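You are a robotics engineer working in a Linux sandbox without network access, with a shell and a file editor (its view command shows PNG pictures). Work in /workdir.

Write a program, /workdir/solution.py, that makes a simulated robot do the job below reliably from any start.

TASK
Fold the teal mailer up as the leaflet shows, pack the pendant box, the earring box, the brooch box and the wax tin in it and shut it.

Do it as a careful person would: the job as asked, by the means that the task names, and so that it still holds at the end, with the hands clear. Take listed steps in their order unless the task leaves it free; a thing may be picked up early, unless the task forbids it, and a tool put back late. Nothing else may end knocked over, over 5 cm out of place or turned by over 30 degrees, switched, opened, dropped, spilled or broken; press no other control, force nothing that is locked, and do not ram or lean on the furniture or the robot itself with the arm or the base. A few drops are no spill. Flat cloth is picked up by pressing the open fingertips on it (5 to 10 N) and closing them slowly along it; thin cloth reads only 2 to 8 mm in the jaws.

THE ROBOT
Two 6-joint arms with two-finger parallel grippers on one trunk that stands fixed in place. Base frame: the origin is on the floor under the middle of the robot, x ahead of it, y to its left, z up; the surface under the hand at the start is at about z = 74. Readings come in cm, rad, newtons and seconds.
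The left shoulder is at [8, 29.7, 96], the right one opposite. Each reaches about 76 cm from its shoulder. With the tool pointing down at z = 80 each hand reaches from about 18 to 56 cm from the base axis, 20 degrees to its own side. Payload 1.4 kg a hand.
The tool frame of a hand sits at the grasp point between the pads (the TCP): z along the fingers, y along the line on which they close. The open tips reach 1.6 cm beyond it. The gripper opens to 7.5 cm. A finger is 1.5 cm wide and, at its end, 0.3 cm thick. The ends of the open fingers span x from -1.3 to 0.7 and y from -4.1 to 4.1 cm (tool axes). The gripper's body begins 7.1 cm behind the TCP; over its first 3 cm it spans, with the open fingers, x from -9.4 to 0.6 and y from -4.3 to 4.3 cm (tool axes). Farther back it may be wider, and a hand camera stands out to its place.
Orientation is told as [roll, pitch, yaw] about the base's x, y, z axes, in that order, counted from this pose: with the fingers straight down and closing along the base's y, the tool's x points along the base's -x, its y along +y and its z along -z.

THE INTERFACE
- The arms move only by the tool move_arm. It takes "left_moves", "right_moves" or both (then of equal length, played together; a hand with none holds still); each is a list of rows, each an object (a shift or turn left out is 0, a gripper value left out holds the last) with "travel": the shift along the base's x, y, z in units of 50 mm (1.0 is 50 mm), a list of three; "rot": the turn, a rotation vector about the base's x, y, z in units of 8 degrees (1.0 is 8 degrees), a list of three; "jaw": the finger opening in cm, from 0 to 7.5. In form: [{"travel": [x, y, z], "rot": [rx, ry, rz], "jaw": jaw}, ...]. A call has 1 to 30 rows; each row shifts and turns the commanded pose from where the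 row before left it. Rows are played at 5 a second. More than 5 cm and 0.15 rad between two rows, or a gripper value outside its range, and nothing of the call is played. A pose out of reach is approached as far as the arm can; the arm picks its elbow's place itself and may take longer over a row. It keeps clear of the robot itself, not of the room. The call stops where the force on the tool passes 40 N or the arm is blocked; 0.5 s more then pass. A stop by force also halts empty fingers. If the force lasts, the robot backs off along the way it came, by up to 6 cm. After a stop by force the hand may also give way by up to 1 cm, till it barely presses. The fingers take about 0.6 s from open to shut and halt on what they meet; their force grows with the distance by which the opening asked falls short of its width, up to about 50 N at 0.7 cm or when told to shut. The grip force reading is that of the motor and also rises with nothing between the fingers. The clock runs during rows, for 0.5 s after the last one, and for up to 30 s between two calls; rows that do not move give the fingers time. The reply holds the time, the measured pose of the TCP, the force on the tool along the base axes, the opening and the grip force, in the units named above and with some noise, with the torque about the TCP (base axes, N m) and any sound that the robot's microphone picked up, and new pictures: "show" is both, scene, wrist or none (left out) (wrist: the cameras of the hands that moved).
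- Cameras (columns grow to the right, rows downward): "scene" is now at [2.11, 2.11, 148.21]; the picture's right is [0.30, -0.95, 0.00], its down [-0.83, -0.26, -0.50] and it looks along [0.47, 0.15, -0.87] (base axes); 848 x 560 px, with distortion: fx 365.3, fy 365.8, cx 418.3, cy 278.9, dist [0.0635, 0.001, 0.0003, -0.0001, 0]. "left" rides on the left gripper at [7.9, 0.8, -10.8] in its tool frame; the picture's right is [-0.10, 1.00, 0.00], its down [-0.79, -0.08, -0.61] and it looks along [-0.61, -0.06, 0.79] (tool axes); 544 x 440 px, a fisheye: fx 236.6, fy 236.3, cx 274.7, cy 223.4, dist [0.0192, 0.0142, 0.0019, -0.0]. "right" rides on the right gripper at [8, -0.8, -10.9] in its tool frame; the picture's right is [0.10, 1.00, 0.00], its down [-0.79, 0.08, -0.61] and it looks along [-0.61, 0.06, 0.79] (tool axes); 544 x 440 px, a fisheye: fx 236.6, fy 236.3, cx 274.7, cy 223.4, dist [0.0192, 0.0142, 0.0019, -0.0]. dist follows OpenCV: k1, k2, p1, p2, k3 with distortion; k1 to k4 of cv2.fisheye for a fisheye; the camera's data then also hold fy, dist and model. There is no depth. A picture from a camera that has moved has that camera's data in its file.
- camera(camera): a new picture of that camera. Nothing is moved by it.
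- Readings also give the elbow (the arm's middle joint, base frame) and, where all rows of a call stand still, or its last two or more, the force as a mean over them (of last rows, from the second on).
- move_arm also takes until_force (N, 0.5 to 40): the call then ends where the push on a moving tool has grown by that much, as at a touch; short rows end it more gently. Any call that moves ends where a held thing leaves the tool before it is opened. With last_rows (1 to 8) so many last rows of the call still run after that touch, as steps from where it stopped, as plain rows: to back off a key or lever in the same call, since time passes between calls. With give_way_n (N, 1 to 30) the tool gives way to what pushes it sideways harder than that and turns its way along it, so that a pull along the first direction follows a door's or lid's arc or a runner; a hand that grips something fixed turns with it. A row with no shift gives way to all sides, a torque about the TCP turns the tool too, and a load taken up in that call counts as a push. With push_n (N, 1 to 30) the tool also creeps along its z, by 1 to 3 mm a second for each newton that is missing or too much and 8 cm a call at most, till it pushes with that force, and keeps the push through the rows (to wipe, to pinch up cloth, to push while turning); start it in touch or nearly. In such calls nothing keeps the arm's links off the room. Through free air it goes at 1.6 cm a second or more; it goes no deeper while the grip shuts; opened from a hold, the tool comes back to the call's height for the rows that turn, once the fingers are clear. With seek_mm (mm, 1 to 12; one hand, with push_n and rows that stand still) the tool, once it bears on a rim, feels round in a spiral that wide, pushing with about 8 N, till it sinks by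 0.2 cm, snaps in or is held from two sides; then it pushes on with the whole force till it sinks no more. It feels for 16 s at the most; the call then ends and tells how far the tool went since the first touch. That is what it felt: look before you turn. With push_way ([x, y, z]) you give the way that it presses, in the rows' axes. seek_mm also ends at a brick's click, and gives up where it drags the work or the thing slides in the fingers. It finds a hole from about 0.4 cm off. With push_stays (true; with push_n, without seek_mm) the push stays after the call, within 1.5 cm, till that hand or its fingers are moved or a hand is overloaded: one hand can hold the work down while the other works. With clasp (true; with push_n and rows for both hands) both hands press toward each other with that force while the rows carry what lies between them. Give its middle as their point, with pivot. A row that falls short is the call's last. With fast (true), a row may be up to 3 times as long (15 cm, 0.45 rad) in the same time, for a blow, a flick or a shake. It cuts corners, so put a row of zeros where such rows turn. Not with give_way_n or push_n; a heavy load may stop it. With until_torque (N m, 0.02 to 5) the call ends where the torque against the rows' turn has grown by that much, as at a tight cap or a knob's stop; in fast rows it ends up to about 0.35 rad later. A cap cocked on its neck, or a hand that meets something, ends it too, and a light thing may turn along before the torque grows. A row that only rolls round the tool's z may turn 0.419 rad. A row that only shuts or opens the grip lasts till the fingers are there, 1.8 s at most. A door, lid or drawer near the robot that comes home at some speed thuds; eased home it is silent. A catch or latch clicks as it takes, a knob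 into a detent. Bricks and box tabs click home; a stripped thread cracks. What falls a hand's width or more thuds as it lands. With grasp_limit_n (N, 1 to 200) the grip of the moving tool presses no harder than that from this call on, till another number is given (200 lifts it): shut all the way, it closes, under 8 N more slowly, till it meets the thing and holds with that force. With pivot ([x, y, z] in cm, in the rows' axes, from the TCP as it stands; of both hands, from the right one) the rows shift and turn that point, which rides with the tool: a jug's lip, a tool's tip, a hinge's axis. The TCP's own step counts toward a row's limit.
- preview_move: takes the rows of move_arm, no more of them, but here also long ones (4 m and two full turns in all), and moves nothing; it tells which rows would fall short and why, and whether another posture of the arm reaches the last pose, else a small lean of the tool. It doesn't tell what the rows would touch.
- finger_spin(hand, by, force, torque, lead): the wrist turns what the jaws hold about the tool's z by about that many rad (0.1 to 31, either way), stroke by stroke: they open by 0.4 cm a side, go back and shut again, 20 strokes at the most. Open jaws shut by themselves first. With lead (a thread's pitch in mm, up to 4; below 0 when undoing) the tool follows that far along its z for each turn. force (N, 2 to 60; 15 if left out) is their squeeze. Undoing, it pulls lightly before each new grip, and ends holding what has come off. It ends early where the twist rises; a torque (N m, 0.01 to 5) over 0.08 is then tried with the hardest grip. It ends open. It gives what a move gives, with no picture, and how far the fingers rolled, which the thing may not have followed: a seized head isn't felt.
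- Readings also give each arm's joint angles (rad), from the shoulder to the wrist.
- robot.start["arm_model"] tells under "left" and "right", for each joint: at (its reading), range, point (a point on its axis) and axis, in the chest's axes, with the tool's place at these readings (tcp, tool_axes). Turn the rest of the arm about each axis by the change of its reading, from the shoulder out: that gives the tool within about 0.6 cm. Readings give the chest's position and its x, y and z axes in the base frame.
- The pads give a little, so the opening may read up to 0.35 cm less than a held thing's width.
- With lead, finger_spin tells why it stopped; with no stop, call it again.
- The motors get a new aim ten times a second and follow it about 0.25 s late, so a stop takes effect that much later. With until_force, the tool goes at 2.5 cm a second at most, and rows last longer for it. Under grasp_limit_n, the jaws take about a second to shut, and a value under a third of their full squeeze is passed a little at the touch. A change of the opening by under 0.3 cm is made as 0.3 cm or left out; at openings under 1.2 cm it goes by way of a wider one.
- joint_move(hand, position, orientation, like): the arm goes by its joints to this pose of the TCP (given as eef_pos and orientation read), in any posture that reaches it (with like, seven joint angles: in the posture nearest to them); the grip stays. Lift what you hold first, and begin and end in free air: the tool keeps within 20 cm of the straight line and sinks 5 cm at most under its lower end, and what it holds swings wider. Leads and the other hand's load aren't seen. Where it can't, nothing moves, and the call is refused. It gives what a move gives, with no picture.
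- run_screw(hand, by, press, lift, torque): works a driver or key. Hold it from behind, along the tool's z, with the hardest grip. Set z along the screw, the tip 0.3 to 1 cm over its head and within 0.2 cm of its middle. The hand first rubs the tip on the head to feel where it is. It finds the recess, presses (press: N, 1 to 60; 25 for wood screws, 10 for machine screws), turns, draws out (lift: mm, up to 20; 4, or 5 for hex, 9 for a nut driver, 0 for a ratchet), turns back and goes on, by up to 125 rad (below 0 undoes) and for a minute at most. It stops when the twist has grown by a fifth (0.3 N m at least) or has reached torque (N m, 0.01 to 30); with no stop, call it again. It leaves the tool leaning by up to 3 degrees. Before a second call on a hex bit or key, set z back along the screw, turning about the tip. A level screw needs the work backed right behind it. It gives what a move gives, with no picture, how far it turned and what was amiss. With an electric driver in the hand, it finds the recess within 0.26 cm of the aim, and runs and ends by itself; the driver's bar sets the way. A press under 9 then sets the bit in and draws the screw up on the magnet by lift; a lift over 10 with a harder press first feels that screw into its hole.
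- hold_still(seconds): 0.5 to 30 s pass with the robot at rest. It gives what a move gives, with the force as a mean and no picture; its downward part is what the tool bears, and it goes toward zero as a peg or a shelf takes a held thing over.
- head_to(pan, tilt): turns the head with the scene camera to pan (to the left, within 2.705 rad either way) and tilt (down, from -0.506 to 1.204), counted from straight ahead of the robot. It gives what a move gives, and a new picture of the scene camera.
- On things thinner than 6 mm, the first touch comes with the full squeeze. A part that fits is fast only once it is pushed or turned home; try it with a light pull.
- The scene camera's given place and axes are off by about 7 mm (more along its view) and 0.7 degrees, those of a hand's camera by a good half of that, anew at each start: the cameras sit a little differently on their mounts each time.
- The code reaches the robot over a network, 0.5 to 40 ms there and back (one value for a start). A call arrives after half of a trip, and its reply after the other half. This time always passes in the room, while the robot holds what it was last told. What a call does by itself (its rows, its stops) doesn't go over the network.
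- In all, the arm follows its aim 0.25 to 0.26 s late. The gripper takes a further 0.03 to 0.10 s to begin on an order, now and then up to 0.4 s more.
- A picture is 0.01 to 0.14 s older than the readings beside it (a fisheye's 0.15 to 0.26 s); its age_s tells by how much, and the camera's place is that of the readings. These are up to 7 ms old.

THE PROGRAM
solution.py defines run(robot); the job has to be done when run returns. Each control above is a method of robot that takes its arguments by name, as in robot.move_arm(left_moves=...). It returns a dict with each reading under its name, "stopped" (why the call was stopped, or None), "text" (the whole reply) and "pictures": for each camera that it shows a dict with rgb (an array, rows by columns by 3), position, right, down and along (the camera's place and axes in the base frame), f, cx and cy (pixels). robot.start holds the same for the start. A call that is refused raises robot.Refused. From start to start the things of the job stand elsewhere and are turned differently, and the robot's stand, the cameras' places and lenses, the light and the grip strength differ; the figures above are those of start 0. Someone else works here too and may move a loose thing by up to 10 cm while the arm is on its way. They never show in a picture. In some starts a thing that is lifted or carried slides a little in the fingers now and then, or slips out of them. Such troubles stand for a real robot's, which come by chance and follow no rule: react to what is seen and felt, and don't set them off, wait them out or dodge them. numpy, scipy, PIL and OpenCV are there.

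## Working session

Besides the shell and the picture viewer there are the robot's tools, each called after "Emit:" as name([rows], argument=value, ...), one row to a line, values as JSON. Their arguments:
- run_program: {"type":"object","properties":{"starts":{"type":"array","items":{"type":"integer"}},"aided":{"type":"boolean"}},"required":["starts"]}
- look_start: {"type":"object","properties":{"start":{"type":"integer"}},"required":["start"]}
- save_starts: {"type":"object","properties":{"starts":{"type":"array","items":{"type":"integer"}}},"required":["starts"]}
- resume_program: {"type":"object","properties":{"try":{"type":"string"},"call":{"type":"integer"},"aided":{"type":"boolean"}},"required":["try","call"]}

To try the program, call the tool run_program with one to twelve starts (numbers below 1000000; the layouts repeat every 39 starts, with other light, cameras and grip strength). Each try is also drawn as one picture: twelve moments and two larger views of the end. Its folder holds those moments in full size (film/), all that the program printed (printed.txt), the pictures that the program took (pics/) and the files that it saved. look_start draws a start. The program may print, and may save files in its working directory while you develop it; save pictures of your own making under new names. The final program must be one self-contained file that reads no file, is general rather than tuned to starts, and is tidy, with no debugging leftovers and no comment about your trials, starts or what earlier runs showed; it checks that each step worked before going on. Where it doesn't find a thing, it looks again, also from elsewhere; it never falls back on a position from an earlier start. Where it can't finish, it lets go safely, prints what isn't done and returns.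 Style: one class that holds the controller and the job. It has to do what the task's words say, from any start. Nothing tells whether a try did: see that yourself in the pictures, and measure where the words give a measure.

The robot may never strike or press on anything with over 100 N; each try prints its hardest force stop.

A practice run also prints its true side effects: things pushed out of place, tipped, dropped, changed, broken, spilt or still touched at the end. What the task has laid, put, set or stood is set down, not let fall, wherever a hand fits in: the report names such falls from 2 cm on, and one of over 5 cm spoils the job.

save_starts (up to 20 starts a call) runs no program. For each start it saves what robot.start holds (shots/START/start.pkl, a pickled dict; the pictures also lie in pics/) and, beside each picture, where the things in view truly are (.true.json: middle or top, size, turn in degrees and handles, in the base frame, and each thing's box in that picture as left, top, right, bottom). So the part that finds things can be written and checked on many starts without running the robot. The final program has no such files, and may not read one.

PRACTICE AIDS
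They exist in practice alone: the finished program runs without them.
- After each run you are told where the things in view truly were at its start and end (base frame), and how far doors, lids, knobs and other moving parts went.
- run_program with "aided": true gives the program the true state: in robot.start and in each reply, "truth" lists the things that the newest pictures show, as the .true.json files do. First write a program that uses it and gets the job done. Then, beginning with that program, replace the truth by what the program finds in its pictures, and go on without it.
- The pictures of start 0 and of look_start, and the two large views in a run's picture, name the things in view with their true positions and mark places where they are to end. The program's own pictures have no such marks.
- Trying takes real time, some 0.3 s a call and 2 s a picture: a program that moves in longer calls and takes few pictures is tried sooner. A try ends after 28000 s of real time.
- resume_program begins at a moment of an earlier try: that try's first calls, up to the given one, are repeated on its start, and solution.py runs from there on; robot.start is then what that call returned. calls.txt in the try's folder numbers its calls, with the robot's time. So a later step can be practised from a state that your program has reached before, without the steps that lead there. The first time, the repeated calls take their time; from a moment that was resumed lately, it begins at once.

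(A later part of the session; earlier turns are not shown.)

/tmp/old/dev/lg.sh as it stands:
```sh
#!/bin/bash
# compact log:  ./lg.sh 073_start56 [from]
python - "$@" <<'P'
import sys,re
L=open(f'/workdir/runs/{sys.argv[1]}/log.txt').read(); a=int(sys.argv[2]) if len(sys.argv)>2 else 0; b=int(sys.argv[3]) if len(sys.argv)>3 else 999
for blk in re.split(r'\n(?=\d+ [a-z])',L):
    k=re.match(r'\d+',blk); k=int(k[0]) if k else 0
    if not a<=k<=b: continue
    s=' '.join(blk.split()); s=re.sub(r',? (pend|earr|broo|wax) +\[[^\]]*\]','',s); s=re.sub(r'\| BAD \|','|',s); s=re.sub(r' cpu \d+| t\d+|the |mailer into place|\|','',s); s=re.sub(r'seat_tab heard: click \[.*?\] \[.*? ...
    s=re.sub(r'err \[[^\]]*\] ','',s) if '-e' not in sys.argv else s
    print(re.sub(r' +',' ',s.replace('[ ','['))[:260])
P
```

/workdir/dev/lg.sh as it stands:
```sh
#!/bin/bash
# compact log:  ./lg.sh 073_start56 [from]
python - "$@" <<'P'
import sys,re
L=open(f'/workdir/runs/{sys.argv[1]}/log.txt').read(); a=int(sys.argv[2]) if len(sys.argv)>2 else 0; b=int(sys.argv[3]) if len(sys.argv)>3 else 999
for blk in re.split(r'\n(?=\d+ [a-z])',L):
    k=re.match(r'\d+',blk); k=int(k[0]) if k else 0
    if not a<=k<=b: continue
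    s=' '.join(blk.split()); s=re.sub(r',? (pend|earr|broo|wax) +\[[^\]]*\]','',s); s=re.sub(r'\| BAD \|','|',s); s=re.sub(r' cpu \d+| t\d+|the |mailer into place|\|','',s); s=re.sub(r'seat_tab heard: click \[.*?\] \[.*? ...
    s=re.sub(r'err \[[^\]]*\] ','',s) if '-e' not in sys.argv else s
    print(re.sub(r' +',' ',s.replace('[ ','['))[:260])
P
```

View /workdir/runs/126_start244/film.png

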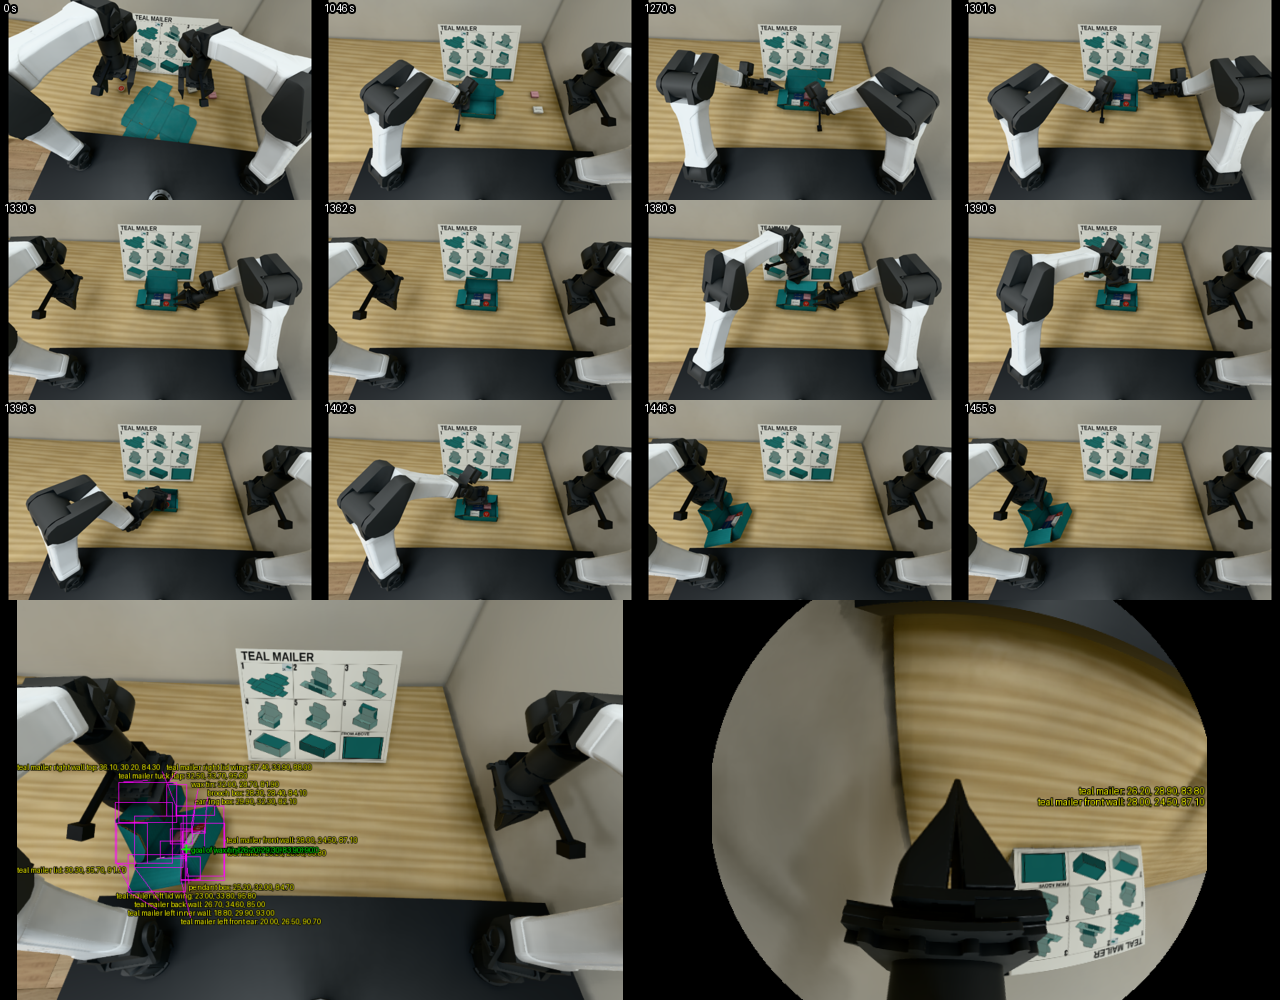

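```bash
cd /workdir/dev; ls; wc -l p[0-9]_*.py; ./lg.sh 126_start244
```

```text
alldry.py
cam.py
cover.py
d.sh
devtail.py
drift.py
dry.py
e0.py
e1.py
e2.py
e3.py
e4.py
e5.py
e6.py
e7.py
e8.py
e9.py
ed.py
far.py
geo.py
hist.py
hs.py
job.py
kin.py
layouts.pkl
lg.sh
lib0.py
mk.sh
mklay.py
mkm.py
mkr.sh
p1_head.py
p2_arm.py
p3_cal.py
p4_see.py
p5_move.py
p6_fold.py
p7_pack.py
p8_shut.py
p9_main.py
rec.py
rng.py
sheet.py
t1.py
t2.py
t3.py
t4.py
tr.sh
v1.py
v2.py
v3.py
v4.py
v9.py
vall.py
vf.py
vis0.py
vis1.py
vk.py
vp.py
vst.py
vt.py
  296 p1_head.py
  277 p2_arm.py
  176 p3_cal.py
  161 p4_see.py
  146 p5_move.py
  259 p6_fold.py
  191 p7_pack.py
   83 p8_shut.py
  117 p9_main.py
 1706 total
[54] P[32.3 9.9 -111.3] fit 0.000
1 lay things ready wrist earring box was [45.4 -23.7 99.3] got [45.3 -23.8 100.3] true [45. -23.9 99.6] [70] P[32.3 9.9 -111.3] fit 0.000
2 lay things ready #1 wrist brooch box was [47.7 -12.6 111.4] got [47.7 -12.9 111.7] true [47.5 -12.9 111.6] [85] P[32.3 9.9 -111.3] fit 0.000
3 push [93] P[29.8 14.6 -80.2] fit 0.000
4 lay things ready #2 wrist wax tin was [43.5 27.2 14.4] got [43.4 27.3 11.2] true [43.5 27. 160.6] [108] P[29.8 14.6 -80.2] fit 0.000
5 push #1 [116] P[32.5 16.1 -51.3] fit 0.000
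6 lay things ready #3 wrist wax tin was [38.3 33.1 20.6] got [38.1 33. 4.1] true [38.2 32.8 165.6] [131] P[32.5 16. -51.3] fit 0.000
7 push #2 [139] P[25.6 6.7 -30.4] fit 0.000
8 push #3 [146] P[29.3 7.1 -8.2] fit 0.000
9 push #4 [153] P[29.9 -0. -1.2] fit 0.000
10 prise up a wing [168] P[30. -0.1 -1.2] Rwing=12? fit 0.000
11 lift lid [182] P[29.9 0. -1.4] back=40? Rwing=17 fit 0.000
12 push #5 [189] P[31.8 0.1 10.6] back=37? fit 0.000
13 push #6 [196] P[34.6 0.1 -3.2] fit 0.000
14 raise back wall [211] P[34.4 0.1 -3.9] back=79? fit 0.000
15 push #7 [218] P[41.8 0.2 4.3] back=73? fit 0.000
16 lift front wall [247] P[42.4 0.4 4. ] front=48 back=66? BAD front 54/48 fit 0.000
17 raise front wall [270] P[42.6 0.5 4.1] front=81? Rwing=19? fit 0.000
18 draw [279] P[42.1 -0. 0.3] Rwing=16 fit 0.000
19 fold left back ear in [300] P[42.1 -0. 0.2] LbackE=80? fit 0.000
20 fold left front ear in [321] P[42.1 0. 0.2] front=78? LfrontE=80 fit 0.000
21 fold right back ear in [342] P[42.1 0. 0.1] back=71? RbackE=78? fit 0.000
22 fold right front ear in [363] P[42.1 0. 0.2] RfrontE=80 fit 0.000
23 lift right wall [382] let_go left hand out of reach, approached as far as arm can: row 1 (row 1: arm can't take that pose from this posture; short by 0.0 cm and 0.07 rad) [1.6, -0.1, -0.6] [-1.4, 0.8, -0.2] [388] P[42. 0.1 -0.1] Router=48 BAD Rinner 8/1 fit
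24 crease right wall [420] P[42. 0.1 0. ] Router=34 Rtop=58 fit 0.000
25 roll right wall in [456] click [463] P[41.4 -0.4 -0. ] front=88? back=87? RfrontE=89 RbackE=88? Router=90 Rtop=80 Rinner=100 BAD Rtop 97/80, Rinner 91/100 fit 0.000
26 press right tab home [471] P[41.4 -0.3 -0.1] Rtop=94 Rinner=86 fit 0.000
27 lift left wall [495] P[41.4 -0.8 -0.6] LfrontE=84 LbackE=84 Louter=47 BAD Rinner 91/86 fit 0.000
28 crease left wall [527] P[41.3 -0.7 -1. ] LfrontE=82 Louter=34 Ltop=62 fit 0.000
29 roll left wall in [613] P[41.9 -0.4 -2.9] LfrontE=89 LbackE=89 Louter=89 Ltop=71 Linner=104 BAD Ltop 90/71, Linner 90/104 fit 0.000
30 press left tab home [621] P[41.9 -0.4 -2.9] BAD Ltop 90/72, Linner 90/103 fit 0.000
31 pack pendant box wrist pendant box was [52.5 29.3 55.6] got [52.3 29.6 55.2] true [52.4 29. -125.4] [637] P[42. 1.6 -2.9] back=90? LfrontE=85 LbackE=85 Louter=52 Ltop=57 Linner=61 BAD Louter 91/52, Ltop 90/57, Linner 90/61, Rwing 10/16 fit 0.000
32 draw #1 [646] P[42. -0.2 -1.4] BAD Louter 91/51, Ltop 90/57, Rtop 98/93, Linner 90/61, Rwing 10/16 fit 0.000
33 pack earring box wrist earring box was [47.9 -30.7 89.8] got [47.7 -30.8 91. ] true [47.5 -30.9 89.6] [662] P[43. 0.4 -2.6] BAD Louter 91/51, Ltop 90/57, Rtop 98/93, Linner 90/61 fit 0.000
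34 pack brooch box wrist brooch box was [38.1 -30.7 89.6] got [37.9 -30.8 89.9] true [37.7 -30.9 89.6] [678] P[42.8 0.9 -4.2] Louter=47 BAD LbackE 90/84, Louter 91/47, Ltop 90/58, Rtop 98/93, Linner 90/63 fit 0.000
35 draw #2 [687] P[42.9 -0.1 -1.8] BAD LbackE 90/84, Louter 91/47, Ltop 90/58, Rtop 98/93, Linner 90/63 fit 0.000
36 pack wax tin wrist wax tin was [36.1 36.9 -3. ] got [35.9 37. 1.3] true [36.2 36.6 159.6] [703] P[42.8 -0.1 -1.7] BAD LbackE 90/84, Louter 91/47, Ltop 90/58, Rtop 98/93, Linner 90/63 fit 0.000
37 fold left wing in [741] P[42.9 0.1 -2.6] Lwing=82 BAD LfrontE 90/85, LbackE 90/84, Louter 91/47, Ltop 90/58, Rtop 98/92, Linner 90/63 fit 0.000
38 fold right wing in [779] P[42.9 0.1 -2.9] Louter=41 Ltop=65 Linner=56 Rwing=84 BAD LfrontE 90/84, LbackE 90/84, Louter 91/41, Ltop 90/65, Rtop 98/92, Linner 90/56 fit 0.000
39 bend tuck flap [804] P[42.9 0.2 -3. ] tuck=46? Linner=59 BAD LfrontE 90/84, LbackE 90/84, Louter 91/41, Ltop 90/63, Rtop 98/92, Linner 90/59, Lwing 89/82 fit 0.000
40 shut lid [823] close_lid stopped in row 5 (left hand): held thing left tool; commanded pose is now measured one [1.2, -0.4, 4.2] [0.1, 0.0, 1.5]
```

```bash
cd /workdir/dev; cat p6_fold.py
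```

```text
    # ---- folding ----

    def prise(self, hand):
        """Bends a wing of the flat lid up, so that a finger fits under it.

        One fingertip stands on the lid and the other on the table beyond the wing. The jaws nip the
        wing's edge and go on closing, while the hand rocks over the standing finger.
        """
        def rock(angle, gap, reach, jaw, height=CARD - 0.05, down=0, inward=0):
            return self.to_base(hand, [16.3, 12.13 - reach, height], rx(angle) @ lean(0, 35), jaw,
                                [0, -inward, -down], [0.7, -gap / 2, 1.6])

        def standing(push):
            return rock(start, 6.8, 6.3, 6.8, down=push)

        start, wing, self.prised = -5.5, 4.5, hand
        self.travel(hand, rock(start, 6.8, 6.3, 6.8, 1.6), 4)
        push = self.bear(hand, standing, 22)
        axis = rz(self.place[2])[:, 0] * SIDE[hand]
        while start < 1.5 and axis @ self.reading[f'{hand}_wrist_torque'] > 0.3:        # all the load is on the outer finger
            start, push = start + 1, push + 1.5 + (22 - self.reading[f'{hand}_force'][2]) / 2
            self.follow(hand, [standing(push)])
        start += (0, -1.5, 1)[self.round % 3]
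        self.follow(hand, [rock(start, 6.1, 6.2, wing - 0.3, down=push + 1, inward=4)], 0.5, grasp_limit_n=7.5)
        gap, poses = max(wing + 0.5, self.reading[f'{hand}_finger_gap'] - 0.6), []
        for angle in np.linspace(start + 2.5, 24, 4):
            reach = wing + gap * cos(angle) - np.sqrt(wing**2 - (gap * sin(angle))**2)
            poses.append(rock(angle, gap, reach, None, down=push + 1, inward=4))
        self.follow(hand, poses, 0.45)
        self.wait(0.5)
        self.angles[f'{hand} wing'] = 14 if self.reading[f'{hand}_finger_gap'] > wing else 5
        self.follow(hand, [rock(24, gap, reach, gap + 1.2, 0.6), rock(12, gap, reach, gap + 1.2, 2.5)], grasp_limit_n=200)

    def sweep(self, hand, behind, angles, finger=TIP, step=1.2):
        """Pushes a panel round its crease; behind gives the hand's stop for each angle."""
        self.stroke(hand, [behind(angle) for angle in angles], step, finger)

    def raise_back(self, hand, start, far, rest):
        """Gets behind the lid, under its raised wing at first, and folds the back wall over that far, to stay at rest."""
        def behind(angle, v=None):
            v = v or np.interp(angle, [0, 10, 25], [8.7, 8.4, 6.5])
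            out = np.interp(angle, [0, 15, 60, 120, 160], [65, 78, 78, 68, 55])
            axes = lean(out, np.interp(angle, [0, 60, 140], [22, 16, 5])) @ rz(np.interp(angle, [0, 20, 140], [0, 12, 100]))
            return [5.15 + 11.5 * cos(angle) + 0.15 * sin(angle), v, 0.25 + 11.5 * sin(angle)], axes

        finger = np.array([0.6, 3.75, 1.6])
        if far < 90:
            self.hold_down(OTHER[hand], 0, 6, lean(35, 0, -90), 20)
        else:
            self.hold_down(OTHER[hand], -2, 11, lean(40, 10), 21)
        self.reach(hand, *behind(start, 13.2), 7.5, 4, finger)
        way = [angle for angle in (5, 10, 17, 25, 40, 55, 70, 80, 95, 110, 125, 140, 148) if start < angle < far]
        self.sweep(hand, behind, [start, *way, far], finger)
        self.wait(5)
        self.sweep(hand, behind, np.linspace(far, rest - 8, 6), finger, 1.5)
        self.angles['back'] = rest
        self.stroke(hand, [behind(rest - 8, 15)], 2, finger)

    def raise_front(self, hand, pin, far, rest):
        """Gets under the front wall and folds it over that far, to stay at rest.

        The other hand tips the mailer back at first, and then pins the floor at u = pin: the farther
        ahead, the better the floor stays down, but the less room the wall has.
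        """
        def tipping(angle):
            angle = self.angles['back'] - angle
            return [5.15 + 14.5 * cos(angle) - 0.4 * sin(angle), 4.5, 0.15 + 14.5 * sin(angle)], lean(30, 15, -90)

        def pressed(angle, force=3.3):
            reach = np.interp(angle, [0, 40, 90], [4.7, 4.5, 4.2])
            along, across = np.array([-cos(angle), 0, sin(angle)]), np.array([sin(angle), 0, cos(angle)])
            late = np.interp(angle, [20, 120], [0, 1])
            return ([-5.15, -2.5, 0.15] + reach * along - 0.3 * across,
                    lean(12 + 18 * late, 29 + 19 * late, -90 - 25 * late),
                    0, force * across * np.interp(angle, [8, 30, 135, 145], [0, 1, 1, 1.8]))

        self.reach(hand, [-12, -2.5, 1], pressed(0)[1], 0, 4)
        other, under = OTHER[hand], ([-8.7, -2.5, 0.75 - self.lag(hand)], pressed(55)[1])
        if self.angles['front'] < 25:
            self.reach(other, *tipping(-14), 0, 12)
            self.sweep(other, tipping, [-5, 4, 13, 22], step=0.6)
            self.stroke(hand, [under], 0.7)
        self.hold_down(other, pin, 2.8, lean(43, 3, -90), 23)
        self.stroke(hand, [under], 0.7)
        self.sweep(hand, pressed, [angle for angle in (45, 65, 80, 95, 110, 125, 135) if angle < far] + [far], step=0.8)
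        self.wait(5)
        self.sweep(hand, lambda angle: pressed(angle, 0), np.linspace(far - 15, rest - 8, 4), step=1.2)
        self.angles['front'] = rest
        point, axes = pressed(rest - 8)[:2]
        self.stroke(hand, [(point + away, axes) for away in ([-1.2, 1, 1], [-2, 9, 3])], 2)

    def fold_ear(self, hand, wall):
        """Folds an ear far in, so that it stays inside the side wall. A low push spares the wall's own crease."""
        ear, sign = f'{hand} {wall} ear', 1 if wall == 'back' else -1
        rot, shift = fold(self.angles)[wall]

        def pressed(angle, force=1.1, reach=None):
            reach = reach or np.interp(angle, [0, 60], [4.0, 3.7])
            along, across = np.array([0, cos(angle), sin(angle)]), np.array([0, -sin(angle), cos(angle)])
            late = np.interp(angle, [30, 120], [0, 1])
            axes = (lean(45, 27 - 10 * late, -108 - 12 * late) if wall == 'back'
                    else lean(42, 18 - 18 * late, -90 + 20 * late))
            low = np.interp(angle, [-25, 0, 60, 135], [1.6, 1.6, 1.6, 1.0] if wall == 'back' else [2.5, 1.6, 1.5, 1.0])
            return (rot @ ([sign * (5.15 + low), 8.5, 0.15] + reach * along - 0.3 * across) + shift, axes,
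                    0, force * rot @ across * np.interp(angle, [0, 20], [0, 1]))

        self.hold_for_side(hand, self.hold_side)
        self.reach(hand, *pressed(-15, 0, 7.5)[:3], 7)
        self.sweep(hand, pressed, [-25, 0, 20, 40, 60, 80, 100, 120, 137 + 7 * min(self.round, 2)], step=0.8)
        self.wait(5)
        self.sweep(hand, lambda angle: pressed(angle, 0), [120, 100, 65])
        self.angles[ear] = 80
        self.stroke(hand, [(pressed(65)[0] + [0, 4, 2], pressed(65)[1])], 2)

    def hold_ears(self, hand):
        """Pins the mailer by the two ears of one side. Gives the poses that draw them together and stand their walls up."""
        def pressing(push, way=1.0):
            point = [way * (back - front) / 2, 9.2, 4.35 + 0.85 * way]
            return self.to_base(hand, point, rz(-3) @ lean(45, 0, 90), 2.2 + way * (2.8 + front + back),
                                [0, 0, -push], [-1.3, 0, 0.5])

        front, back = (np.clip(5 * cos(self.angles[wall]) - 1.2, 0, 1.1) for wall in ('front', 'back'))
        tcp, *rest = pressing(0)
        self.travel(hand, (tcp + [0, 0, 1.2], *rest), 8)
        push = self.bear(hand, pressing, 18)
        return [pressing(push, way) for way in np.repeat([0.8, 0.6, 0.4, 0.2, 0], 2)]

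    def stands(self, hand):
        """Whether a side wall stands, with its inner wall rolled in."""
        outer, top, inner = (self.angles[f'{hand} {name}'] for name in ('outer', 'top', 'inner'))
        return outer > 78 and outer + top + inner > 240

    def hold_for_side(self, hand, by_wall):
        """Holds the mailer with the other hand: in the given way if that hand's side wall stands, else on the floor."""
        if self.stands(OTHER[hand]):
            by_wall(OTHER[hand])
        else:
            self.hold_down(OTHER[hand], -0.2, 3.2, lean(41, 4, -90), 20, 9)

    def lift_side(self, hand):
        """Gets under a side wall while the other hand tips the mailer, and stands it up, so that it stays half raised."""
        def stop(v, z, out=40, force=0.0, ahead=30):
            return [-0.7, v, z], lean(out, ahead), 0, [0, -force, 0]

        other = OTHER[hand]
        self.hold_front(other)
        self.reach(hand, *stop(22, 0.9, ahead=15)[:3], 7)
        self.follow(other, [self.on_front(other, tip=5)], 0.4)
        self.stroke(hand, [stop(21, 0.7, ahead=15), stop(19.1, 0.7, ahead=15)], 0.8)
        self.follow(other, [self.on_front(other), self.on_front(other, down=6)], 0.4)
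        self.stroke(hand, [stop(19.0, 1.8, 42, 0.2, 15), stop(18.3, 4.0, 44, 0.4, 20), stop(16.5, 6.5, 44, 0.5),
                           stop(14, 8.5, 42, 0.5), stop(11, 9.6, 40, 0.5), stop(8, 9.7, 35, 0.5)], 0.8)
        self.wait(3)
        self.stroke(hand, [stop(12, 9.6), stop(16, 8.5), stop(18, 9.5)], 1.5)
        self.angles.update({f'{hand} outer': 45, f'{hand} inner': 8})

    def crease_side(self, hand):
        """Breaks the crease at the outer wall's top, which the narrow strip beside it would otherwise leave straight."""
        def clamped(outer, inner, jaw=0, spare=-0.25, force=0):
            along = np.array([0, cos(outer), sin(outer)])
            point = [-1.5, 8.83, 0.15] + 5.31 * along + spare * np.array([0, cos(inner), sin(inner)])
            return self.to_base(hand, point, lean(90 - inner, 28), jaw, -force * along, [0.7, 0, 1.6])

        def hooked(v, z, inward, gap):
            return self.to_base(hand, [-1.5, v, z], lean(-inward, 28), gap, finger=[0.7, -gap / 2, 1.6])

        outer = self.angles[f'{hand} outer']
        inner = outer + self.angles[f'{hand} top'] + self.angles[f'{hand} inner']
        self.hold_for_side(hand, self.pin_ridge)
        if inner < 120:
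            self.travel(hand, clamped(outer, inner, 4, 7.5), 11)
            self.follow(hand, [clamped(outer, (outer + inner) / 2, 4)])
            self.follow(hand, [clamped(outer, outer + 3)] * 2, grasp_limit_n=30)
        else:       # the inner wall has been rolled in before: it is drawn out and straightened first
            self.travel(hand, hooked(5, 5.3, 12, 7.5), 11)
            self.follow(hand, [hooked(10.3, 5.3, 18, 7.5), hooked(12.4, 3.8, 22, 6), hooked(13.3, 2.6, 22, 2.5)], 0.6)
            self.follow(hand, [clamped(*stage, 0, 0.9) for stage in ((18, 112), (18, 112), (35, 80), (47, 38))], 0.5)
            self.wait(4)
            self.follow(hand, [clamped(47, 48, 1.8, 0.9)] * 2 + [clamped(47, 50, 1.8, -0.6)] * 2
                        + [clamped(47, 50, 0, -0.6)] * 3, 0.4)
        for stage in ((36, 70), (25, 95), (14, 115), (10, 118)):
            self.follow(hand, [clamped(*stage, force=1.5)], 0.5)
        self.wait(7)
        self.follow(hand, [clamped(30, 118), clamped(45, 118), clamped(64, 118)], 0.5)
        self.wait(2)
        self.follow(hand, [clamped(47, 108), clamped(35, 100), *[clamped(35, 100, 2.5)] * 2, clamped(35, 102, 2.5, 7.5)],
                    grasp_limit_n=200)
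        self.angles.update({f'{hand} outer': 36, f'{hand} top': 58, f'{hand} inner': 4 if inner < 120 else 25})

    def roll_side(self, hand):
        """One finger stands the outer wall up and backs it, while the other rolls the inner wall in until its tab clicks."""
        def backed(outer, out, gap, force, reach=4.3, down=0, jaw=None):
            along, across = np.array([0, cos(outer), sin(outer)]), np.array([0, -sin(outer), cos(outer)])
            return self.to_base(hand, [-0.9, 8.83, 0.15] + reach * along - 0.15 * across, lean(out, 33),
                                gap if jaw is None else jaw, force * across - [0, 0, down], [0.7, gap / 2, 1.6])

        clicks = self.clicks
        self.pressed.discard(hand)
        draw = self.hold_side(OTHER[hand]) if self.stands(OTHER[hand]) else self.hold_ears(OTHER[hand])
        self.travel(hand, backed(14, 55, 7.5, 0, 7.5), 11)
        self.follow(hand, [backed(20, 55, 7.5, 0, 4.6)], 1)
        self.follow(hand, [backed(outer, 55 + outer / 18, 7.5, np.interp(outer, [30, 87], [0, 1.4]))
                           for outer in (30, 45, 60, 75, 87)], 0.6)
        self.angles[f'{hand} outer'] = 87
        self.follow(hand, [backed(87, 60, gap, 1.4) for gap in (7, 6.5, 6, 5.5)], 0.3)
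        self.follow(hand, [backed(87, 45, 5.5, 1.2), backed(87, 33, 5.2, 1)], 0.3)
        self.angles.update({f'{hand} top': 60, f'{hand} inner': 15})
        if draw:
            self.follow(OTHER[hand], draw)
            self.angles.update(front=90, back=90)
        way_down = ((22, 4.9, 0.8, 4.2, 1), (12, 4.6, 0.6, 4.0, 2), (3, 4.5, 0.5, 3.0, 3),
                    (3, 4.4, 0.5, 2.0, 3), (3, 4.2, 0.5, 1.0, 3), (3, 3.9, 0.5, 0.5, 3))
        self.follow(hand, [backed(87, *stop) for stop in way_down], 0.3)
        squeeze = [backed(90, 1, gap, 0.8, 0.6, 0, 0) for gap in (3, 2.2, 1.5, 1, 1, 1, 1, 1)]
        self.follow(hand, squeeze, 0.5, grasp_limit_n=25)
        self.angles.update({f'{hand} {name}': 90 for name in ('outer', 'top', 'inner', 'front ear', 'back ear')})
        self.seat_tab(hand, clicks)

    def astride(self, hand, height, jaw, down=0, ahead=33, u=-0.9):
        """The pose with the jaws on both faces of a side wall."""
        return self.to_base(hand, [u, 8.5, height], lean(0, ahead), jaw, [0, 0, -down], [0.7, 0, 1.6])

    def seat_tab(self, hand, clicks):
        """Grips the wall lightly, lower down if need be, and draws its tab off the floor and down into the slot."""
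        self.follow(hand, [self.astride(hand, 1, 1.4)] * 3, grasp_limit_n=200)
        for height, grip in ((4.2, 13), (3.4, 12), (3.4, 10)):
            self.follow(hand, [self.astride(hand, height, 1.4)] * 2, 0.6, grasp_limit_n=200)
            self.follow(hand, [self.astride(hand, height, 0)] * 6, grasp_limit_n=grip)
            if height > 4:
                self.let_go(OTHER[hand], 3)
                self.park(OTHER[hand])
            for down in range(7, 32, 3):
                self.follow(hand, [self.astride(hand, height - down / 40, 0, down)] * 2)
                if self.clicks > clicks:
                    return
                if self.reading[f'{hand}_force'][2] > 26 or self.where(hand)[2] < 1.5:
                    break
            self.follow(hand, [self.astride(hand, height - 0.4, jaw) for jaw in (0, 1.4, 1.4, 1.4)], grasp_limit_n=200)
        self.let_go(hand, 7.5)

    def press_ridge(self, hand, u=-1.6, out=35):
        """Presses a side wall's tab right home, with the fingers' slanted edges across that wall's ridge."""
        def pressing(push):
            return self.to_base(hand, [u, 8.3, 5.7], rz(-5) @ lean(out, 0, 90), 3, [0, 0, -push], [-1.3, 0, 0.5])

        tcp, *rest = pressing(0)
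        self.travel(hand, (tcp + [0, 0, 1.2], *rest), 8)
        self.bear(hand, pressing, 20)
        self.pressed.add(hand)

    def pin_ridge(self, hand):
        """Pins the mailer by a finished side wall, with the wrist well out of the other hand's way."""
        self.press_ridge(hand, -2.6, 47)

    def hold_side(self, hand):
        """Holds the mailer by a finished side wall."""
        self.travel(hand, self.astride(hand, 3.1, 3.5, 0, 45, -1.7), 8)
        self.follow(hand, [self.astride(hand, 3.1, 0, down, 45, -1.7) for down in (0, 0, 0, 0, 0, 0, 6)], grasp_limit_n=30)
```

```bash
cd /workdir/dev; cat p9_main.py p4_see.py; cat tr.sh lg.sh
```

```text
    # ---- the job ----

    def first_steps(self):
        """The steps that raise the back and the front wall."""
        angles, lifter = self.angles, max(SIDE, key=self.lid_room(self.place).get)
        if angles['back'] < 12:
            lifter = self.prised or lifter
            prised = angles[f'{lifter} wing'] > 8 and self.tries['prise up a wing'] > self.tries['lift the lid']
            yield 'prise up a wing', prised, 8, lambda: self.prise(lifter)
        start = max(0, angles['back'] - 14)
        yield 'lift the lid', angles['back'] > 30, 5, lambda: self.raise_back(lifter, start, 86, 44)
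        yield 'raise the back wall', angles['back'] > 62, 4, lambda: self.raise_back(lifter, start, 154, 78)
        upright = 62 if self.tries['raise the front wall'] > 2 or self.tries['fold the left back ear in'] else 74
        yield 'lift the front wall', angles['front'] > 35, 5, lambda: self.raise_front('left', -0.6, 108, 52)
        yield 'raise the front wall', angles['front'] > upright, 6, lambda: self.raise_front('left', 1.5, 145, 78)

    def steps(self):
        """The steps in their order: what is to be done, whether it is, how often it may be tried, and how."""
        angles = self.angles
        if not self.packed:
            yield 'find the things', len(self.things) == len(THINGS), 6, self.search
            room = self.elbow_room()
            astray = [name for name, spot in self.things.items()
                      if not (self.inside(spot) or self.is_ready(name, spot, room))]
            move = next((move for name in astray for move in self.ways_aside(name)), None)
            yield 'lay the things ready', move is None, 16, lambda: self.set_aside(*move)
        if angles['front'] < 60:
            yield 'push the mailer into place', self.lies_well(), 60, self.shove
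        if not any(angles[f'{hand} outer'] > 27 for hand in SIDE):
            yield from self.first_steps()
        if angles['lid'] < 25:
            yield 'draw the mailer into place', self.lies_well(), 25, self.drag
        if all(angles[f'{hand} outer'] < 22 or self.stands(hand) for hand in SIDE):
            for hand, wall in product(SIDE, ('back', 'front')):
                ear = f'{hand} {wall} ear'
                enough = 74 if self.tries[f'fold the {ear} in'] < 3 else 68
                yield f'fold the {ear} in', self.stands(hand) or angles[ear] > enough, 7, lambda: self.fold_ear(hand, wall)
        for hand in self.prised, OTHER[self.prised]:    # once the back wall is upright, the bent wing is in its side's way
            lift, crease, roll = f'lift the {hand} wall', f'crease the {hand} wall', f'roll the {hand} wall in'
            bent = angles[f'{hand} top'] + angles[f'{hand} inner'] > 40
            yield lift, angles[f'{hand} outer'] > (18 if bent else 27), 4, lambda: self.lift_side(hand)
            creased = self.stands(hand) or bent and self.tries[crease] > self.tries[roll]
            yield crease, creased, 6, lambda: self.crease_side(hand)
            yield roll, self.stands(hand), 5, lambda: self.roll_side(hand)
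            yield f'press the {hand} tab home', hand in self.pressed, 4, lambda: self.press_ridge(hand)
        self.boxed, angles['front'], angles['back'] = True, 90, 90
        if not self.packed:
            for name in SLOTS:
                yield f'pack the {name}', self.inside(self.things[name]), 8, lambda: self.pack(name)
                mend = f'put the fallen {name} right'
                yield mend, name in self.stowed or self.tries[mend] > 5, 7, lambda: self.put_right(name)
            self.packed = True
        if angles['lid'] < 25:
            for hand in SIDE:
                yield f'fold the {hand} wing in', angles[f'{hand} wing'] > 75, 5, lambda: self.fold_wing(hand)
            yield 'bend the tuck flap', angles['tuck'] > 35, 4, lambda: self.bend_tuck('left')
        yield 'shut the lid', angles['lid'] > 65, 4, lambda: self.close_lid('left')
        yield 'press the lid down', angles['back'] + angles['lid'] > 177, 4, lambda: self.press_lid('left')

    def withdraw(self):
        """Puts back what is still carried, lets go and parks the hands."""
        hands = [self.mover, OTHER[self.mover]]
        for _ in range(4):
            try:
                if self.load:
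                    self.travel(*self.load, 7)
                    self.load = None
                for hand in hands:
                    self.park(hand)
                return
            except Trouble:
                with suppress(Trouble):
                    self.make_way(self.mover)
                hands.reverse()
        raise Trouble('the hands cannot get clear')

    def set_up(self):
        """Finds the flat mailer, the flaws of the arms and the cameras, and the free part of the table."""
        for pan, tilt in ((0, 1.05), (0, 1.05), (0.25, 0.95), (-0.25, 0.95)):
            self.reading = self.robot.head_to(pan=pan, tilt=tilt)
            self.withdraw()
            if self.calibrate():
                self.survey(self.snap())
                return self.look()
        raise Trouble('it is not in sight')

    def attempt(self, what, action):
        """Tries a step once, and looks at what has come of it."""
        self.round = self.tries[what]
        self.tries[what] += 1
        try:
            action()
        except Trouble as trouble:
            print(f'While trying to {what}: {trouble}.')
        self.withdraw()
        self.look()

    def run(self):
        what = 'find the flat mailer'
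        try:
            self.set_up()
            while step := next((step for step in self.steps() if not step[1]), None):
                what, _, limit, action = step
                if self.tries[what] >= limit:
                    raise Trouble(f'{limit} tries have failed')
                self.attempt(what, action)
        except Trouble as trouble:
            print(f'Not done: {what}, and all that follows it ({trouble}).')
            with suppress(Trouble):
                self.withdraw()
        else:
            print('The mailer is folded, packed and shut.')


def run(robot):
    Job(robot).run()

    # ---- looking ----

    def survey(self, picture):
        """Finds the table's near edge and its ends, and the foot of whatever stands behind the flat mailer."""
        xs, ys = np.arange(15, 100, 0.5), np.arange(-60, 60, 0.5)
        points = grid(xs, ys)
        redness, blueness, light = hues(sample(picture['balanced'], project(picture, points)), 0.5)
        wood = (blueness < -0.075) & (redness > 0) & (light > -1.2)
        rows = np.array([np.median(row[seen]) if seen.sum() > 30 else -9 for row, seen in zip(light, wood)])
        near = xs[(xs < 40) & (rows < np.median(rows[(xs > 38) & (xs < 52)]) - 0.25)].max(initial=xs[0])
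        grey = np.percentile(blueness[(xs > near + 2) & (xs < 85)], 20, axis=0) > -0.11
        self.table = (near, ys[grey & (ys < -32)].max(initial=ys[0]), ys[grey & (ys > 32)].min(initial=ys[-1]))
        card = cKDTree(card_points(self.angles, self.place)).query(points)[0]
        blocked = ~wood & (card > 1) & (xs > near + 5)[:, None]
        bulk = cv2.morphologyEx(blocked.astype(np.uint8), cv2.MORPH_OPEN, np.ones((21, 15)))
        blocked = cv2.morphologyEx(blocked * cv2.dilate(bulk, np.ones((11, 11))), cv2.MORPH_OPEN, np.ones((3, 3)))
        blocked[-1] = 1
        self.leaflet = points[blocked.argmax(0) - 2, np.arange(len(ys))][np.abs(ys) < 38][::2]

    def beyond(self, y):
        """The x up to which the table is free."""
        return np.interp(y, self.leaflet[:, 1], self.leaflet[:, 0])

    def find_thing(self, picture, name, near, within):
        """A thing's spot, at most that far from a place, or None."""
        height = THINGS[name][2]
        span = np.arange(-within - 7, within + 7, 0.4)
        points = grid(span + near[0], span + near[1], height)
        seen = np.dstack(hues(sample(picture['balanced'], project(picture, points)), 1.5))
        seen[..., :2] *= np.exp(0.6 * np.maximum(seen[..., 2:], -0.6))      # the cameras show bright colours paler
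        like = np.max([np.exp(-0.5 * (((seen - hue) / [0.055, 0.04, 0.45])**2).sum(2)) for hue in HUES[name]], 0)
        score = cv2.blur(like, (5, 5)) - 1.5 * cv2.blur(like, (33, 33))
        x, y = points[..., 0], points[..., 1]
        far = np.minimum(self.beyond(y - 1), self.beyond(y + 1))
        if picture['camera'] != 'scene' and within > 10:
            far = self.leaflet[:, 0].min() - 4
        score[(x < self.table[0]) | (x > far - 1) | (y < self.table[1]) | (y > self.table[2])] = 0
        score[np.hypot(x - near[0], y - near[1]) > within] = 0
        if score.max() < (0.25 if within > 10 else 0.12):
            return None
        x, y, _ = points.reshape(-1, 3)[score.argmax()]
        floor = CARD if self.inside([x, y]) else 0
        part = window(project(picture, grid([x - 3.6, x + 3.6], [y - 3.6, y + 3.6], 1)), picture, 2)
        colours = cv2.GaussianBlur(picture['balanced'][part], (0, 0), 0.6).reshape(-1, 3)
        colours = colours @ [[1, 0, 0.2], [-1, -1, 0.2], [0, 1, 0.2]]       # hue counts for more than brightness
        teal = np.clip(picture['teal'][part] / 0.3, 0, 1)
        rot, origin = frame(self.place)
        front = np.array([(-5, 8.5, 0), (-5, 8.5, 5.5), (-5, -8.5, 5.5), (-5, -8.5, 0)]) @ rot.T + origin
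        shown = 1 - paint(part, [project(picture, front)] if floor else [])

        def misfit(spot, lid=1):
            top, foot = (project(picture, corners_of(name, spot, floor + z)) for z in (height, 0))
            whole = shown * paint(part, [cv2.convexHull(np.vstack([top, foot]).astype(np.float32))[:, 0]])
            regions = np.dstack([lid * shown * paint(part, [top]), whole, (1 - whole) * teal, np.ones_like(teal)])
            regions = regions.reshape(-1, 4)
            return (regions @ np.linalg.lstsq(regions, colours, rcond=None)[0] - colours).ravel()

        steps = np.array([0.15, 0.15, 4])
        fits = [refine(lambda spot: misfit(spot, 0), np.array([x, y, turn]), steps, (3, 2, 1)) for turn in range(0, 180, 30)]
        return refine(misfit, min(fits, key=lambda fit: fit[1])[0], steps, (1, 1))[0]

    def inside(self, spot):
        """Whether a spot lies over the mailer's floor."""
        rot, origin = frame(self.place)
        return (np.abs(([*spot[:2], TABLE] - origin) @ rot)[:2] < [5, 8]).all()

    def evidence(self, picture):
        """The part of a picture round the mailer, how much of each pixel there is teal, and whether it can be trusted."""
        redness, blueness, light = hues(picture['balanced'], 0.6)
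        teal = np.clip((0.06 - redness) / 0.34, 0, 1)
        teal = 2 * teal / (1 + teal)        # the card is half as bright as the table, and so shows less in a mixed pixel
        lines = cv2.morphologyEx(redness, cv2.MORPH_TOPHAT, np.ones((5, 5)))
        lines = np.clip((lines - 1.5 * np.median(np.r_[lines[teal > 0.9], 0])) / 0.25, 0, 0.7)
        teal = np.minimum(teal, 1 - lines)
        card, anchor = card_points(self.angles, self.place), project(picture, [self.leaflet[:, 0].min(), 0, TABLE + 5])
        if picture['camera'] not in self.backdrop:
            whole = tuple(slice(0, size) for size in teal.shape)
            drawn = draw_card(picture, whole, *lay_out(self.angles, self.place))
            other = (cv2.blur(teal, (3, 3)) > 0.55) & (cv2.dilate(drawn, np.ones((17, 17))) < 0.1)
            self.backdrop[picture['camera']] = cv2.dilate(other.astype(np.uint8), np.ones((9, 9))), anchor
        other, was = self.backdrop[picture['camera']]
        strange = (redness > -0.17) & ((light < -0.75) | (redness > 0.2) | (blueness > 0.03))
        strange = cv2.dilate(cv2.morphologyEx(strange.astype(np.uint8), cv2.MORPH_OPEN, np.ones((6, 6))), np.ones((7, 7)))
        if self.boxed:
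            rot, origin = frame(self.place)
            contents = project(picture, np.array(list(product((-4.5, 4.8), (-7, 7), (0, 2.3)))) @ rot.T + origin)
            cv2.fillConvexPoly(strange, cv2.convexHull(contents.astype(np.int32)), 1)
        part = window(project(picture, np.vstack([card, card_points({}, self.place)])), picture, 45)
        return part, teal[part], (strange + np.roll(other, np.round(anchor - was).astype(int), (1, 0)) == 0)[part]

    def fit_card(self, pictures):
        """Fits the mailer's place, the offsets of the hands' pictures and the creases' angles. Tells whether they match."""
        views = [(picture, *self.evidence(picture)) for picture in pictures]
        loose = ('lid', 'tuck', 'left wing', 'right wing') if self.boxed else CREASES
        expected = np.r_[self.place, self.offsets, [self.angles[name] for name in loose]]
        spread = np.r_[9, 9, 30, np.full(4, 3), np.full(len(loose), 30)]
        steps = np.r_[0.12, 0.12, 0.4, np.full(4, 0.5), [0.7 if name in ('back', 'lid') else 2.5 for name in loose]]

        def angles(x):
            return self.angles | dict(zip(loose, np.maximum(x[7:], 0)))

        def misfit(x):
            panels = lay_out(angles(x), x[:3])
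            misses = [(draw_card(picture, part, *panels, offset) - teal)[trusted]
                      for (picture, part, teal, trusted), offset in zip(views, (0, x[3:5], x[5:7]))]
            return np.concatenate(misses + [3 * np.tanh((x - expected) / spread)])

        def scan(x, k, values):
            trials = [np.r_[x[:k], value, x[k + 1:]] for value in (x[k], *values)]
            return min(trials, key=lambda trial: (misfit(trial)**2).sum())

        x = expected
        for _ in range(3):
            before = x
            for size, k in product((60, 20), range(3)):
                x = scan(x, k, x[k] + size * steps[k] * np.array([-1, -0.5, 0.5, 1]))
            x[:7] = refine(lambda head: misfit(np.r_[head, x[7:]]), x[:7], steps[:7], (8, 4, 2))[0]
            for k in range(7, len(x)):
                x = scan(x, k, range(0, 100, 6))
            x, cost = refine(misfit, x, steps, (3, 1.5, 1))
            if (np.abs(x - before) < 4 * steps).all():
                break
        mismatch = cost / sum((teal * trusted).sum() for _, _, teal, trusted in views)
        self.place = x[:3]
        if mismatch < 0.15:
            self.offsets, self.angles = x[3:7], angles(x)
        return mismatch < 0.15

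    def look(self):
        """Looks at the mailer and the things with all cameras. The hands are parked."""
        for _ in range(4):
            self.wait(0.5)
            pictures = [self.snap(camera) for camera in ('scene', *SIDE)]
            if self.fit_card(pictures):
                break
        else:
            raise Trouble('the mailer cannot be made out')
        if not self.packed:
            self.things = {}
            for picture in pictures:
                self.notice(picture)
            self.things = self.stowed | self.things         # in the mailer, one thing may hide another

    def notice(self, picture):
        """Looks for the things that are still missing: a hand's camera is trusted only for the table right before it."""
        place, axes = picture['eye']
        middle = place + axes[:, 2] * (TABLE - place[2]) / min(axes[2, 2], -0.5)
        for name in THINGS.keys() - self.things.keys():
            if (spot := self.find_thing(picture, name, middle, 70 if picture['camera'] == 'scene' else 22)) is not None:
                self.things[name] = spot

    def search(self):
        """Looks for missing things from other places over the table."""
        for hand, (x, y, turn) in product(SIDE, ((28, 16, 0), (46, 28, -35), (36, 36, 50))):
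            if len(self.things) < len(THINGS):
                self.travel(hand, self.to_base(hand, [x, y, 22], rz(turn) @ lean(0, 15), 7.5, place=(0, 0, 0)), 22)
                self.wait(0.5)
                self.notice(self.snap(hand))
                self.notice(self.snap())
                self.park(hand)
#!/bin/bash
# ./tr.sh run from [to]
python - "$@" <<'P'
import sys,re
L=open(f'/workdir/runs/{sys.argv[1]}/trace.txt').read(); a=int(sys.argv[2]) if len(sys.argv)>2 else 0; b=int(sys.argv[3]) if len(sys.argv)>3 else (a or 999)
for blk in re.split(r'\n(?=\d+ [a-z])',L):
    k=re.match(r'\d+',blk); k=int(k[0]) if k else 0
    if a<=k<=b:
        for l in blk.split('\n'):
            l=re.sub(r' +',' ',l).replace('-0.0','0').replace('.0,',',').replace('-0,','0,'); l=re.sub(r'g0.0/\d+ ','',l); l=re.sub(r' cpu \d+|err \[[^\]]*\] ','',l); l=re.sub(r'=(-?\d+)\.\d',r'=\1',l); print(l[:135])
P
#!/bin/bash
# compact log:  ./lg.sh 073_start56 [from]
python - "$@" <<'P'
import sys,re
L=open(f'/workdir/runs/{sys.argv[1]}/log.txt').read(); a=int(sys.argv[2]) if len(sys.argv)>2 else 0; b=int(sys.argv[3]) if len(sys.argv)>3 else 999
for blk in re.split(r'\n(?=\d+ [a-z])',L):
    k=re.match(r'\d+',blk); k=int(k[0]) if k else 0
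    if not a<=k<=b: continue
    s=' '.join(blk.split()); s=re.sub(r',? (pend|earr|broo|wax) +\[[^\]]*\]','',s); s=re.sub(r'\| BAD \|','|',s); s=re.sub(r' cpu \d+| t\d+|the |mailer into place|\|','',s); s=re.sub(r'seat_tab heard: click \[.*?\] \[.*?\]','click',s)
    s=re.sub(r'err \[[^\]]*\] ','',s) if '-e' not in sys.argv else s
    print(re.sub(r' +',' ',s.replace('[ ','['))[:260])
P
```

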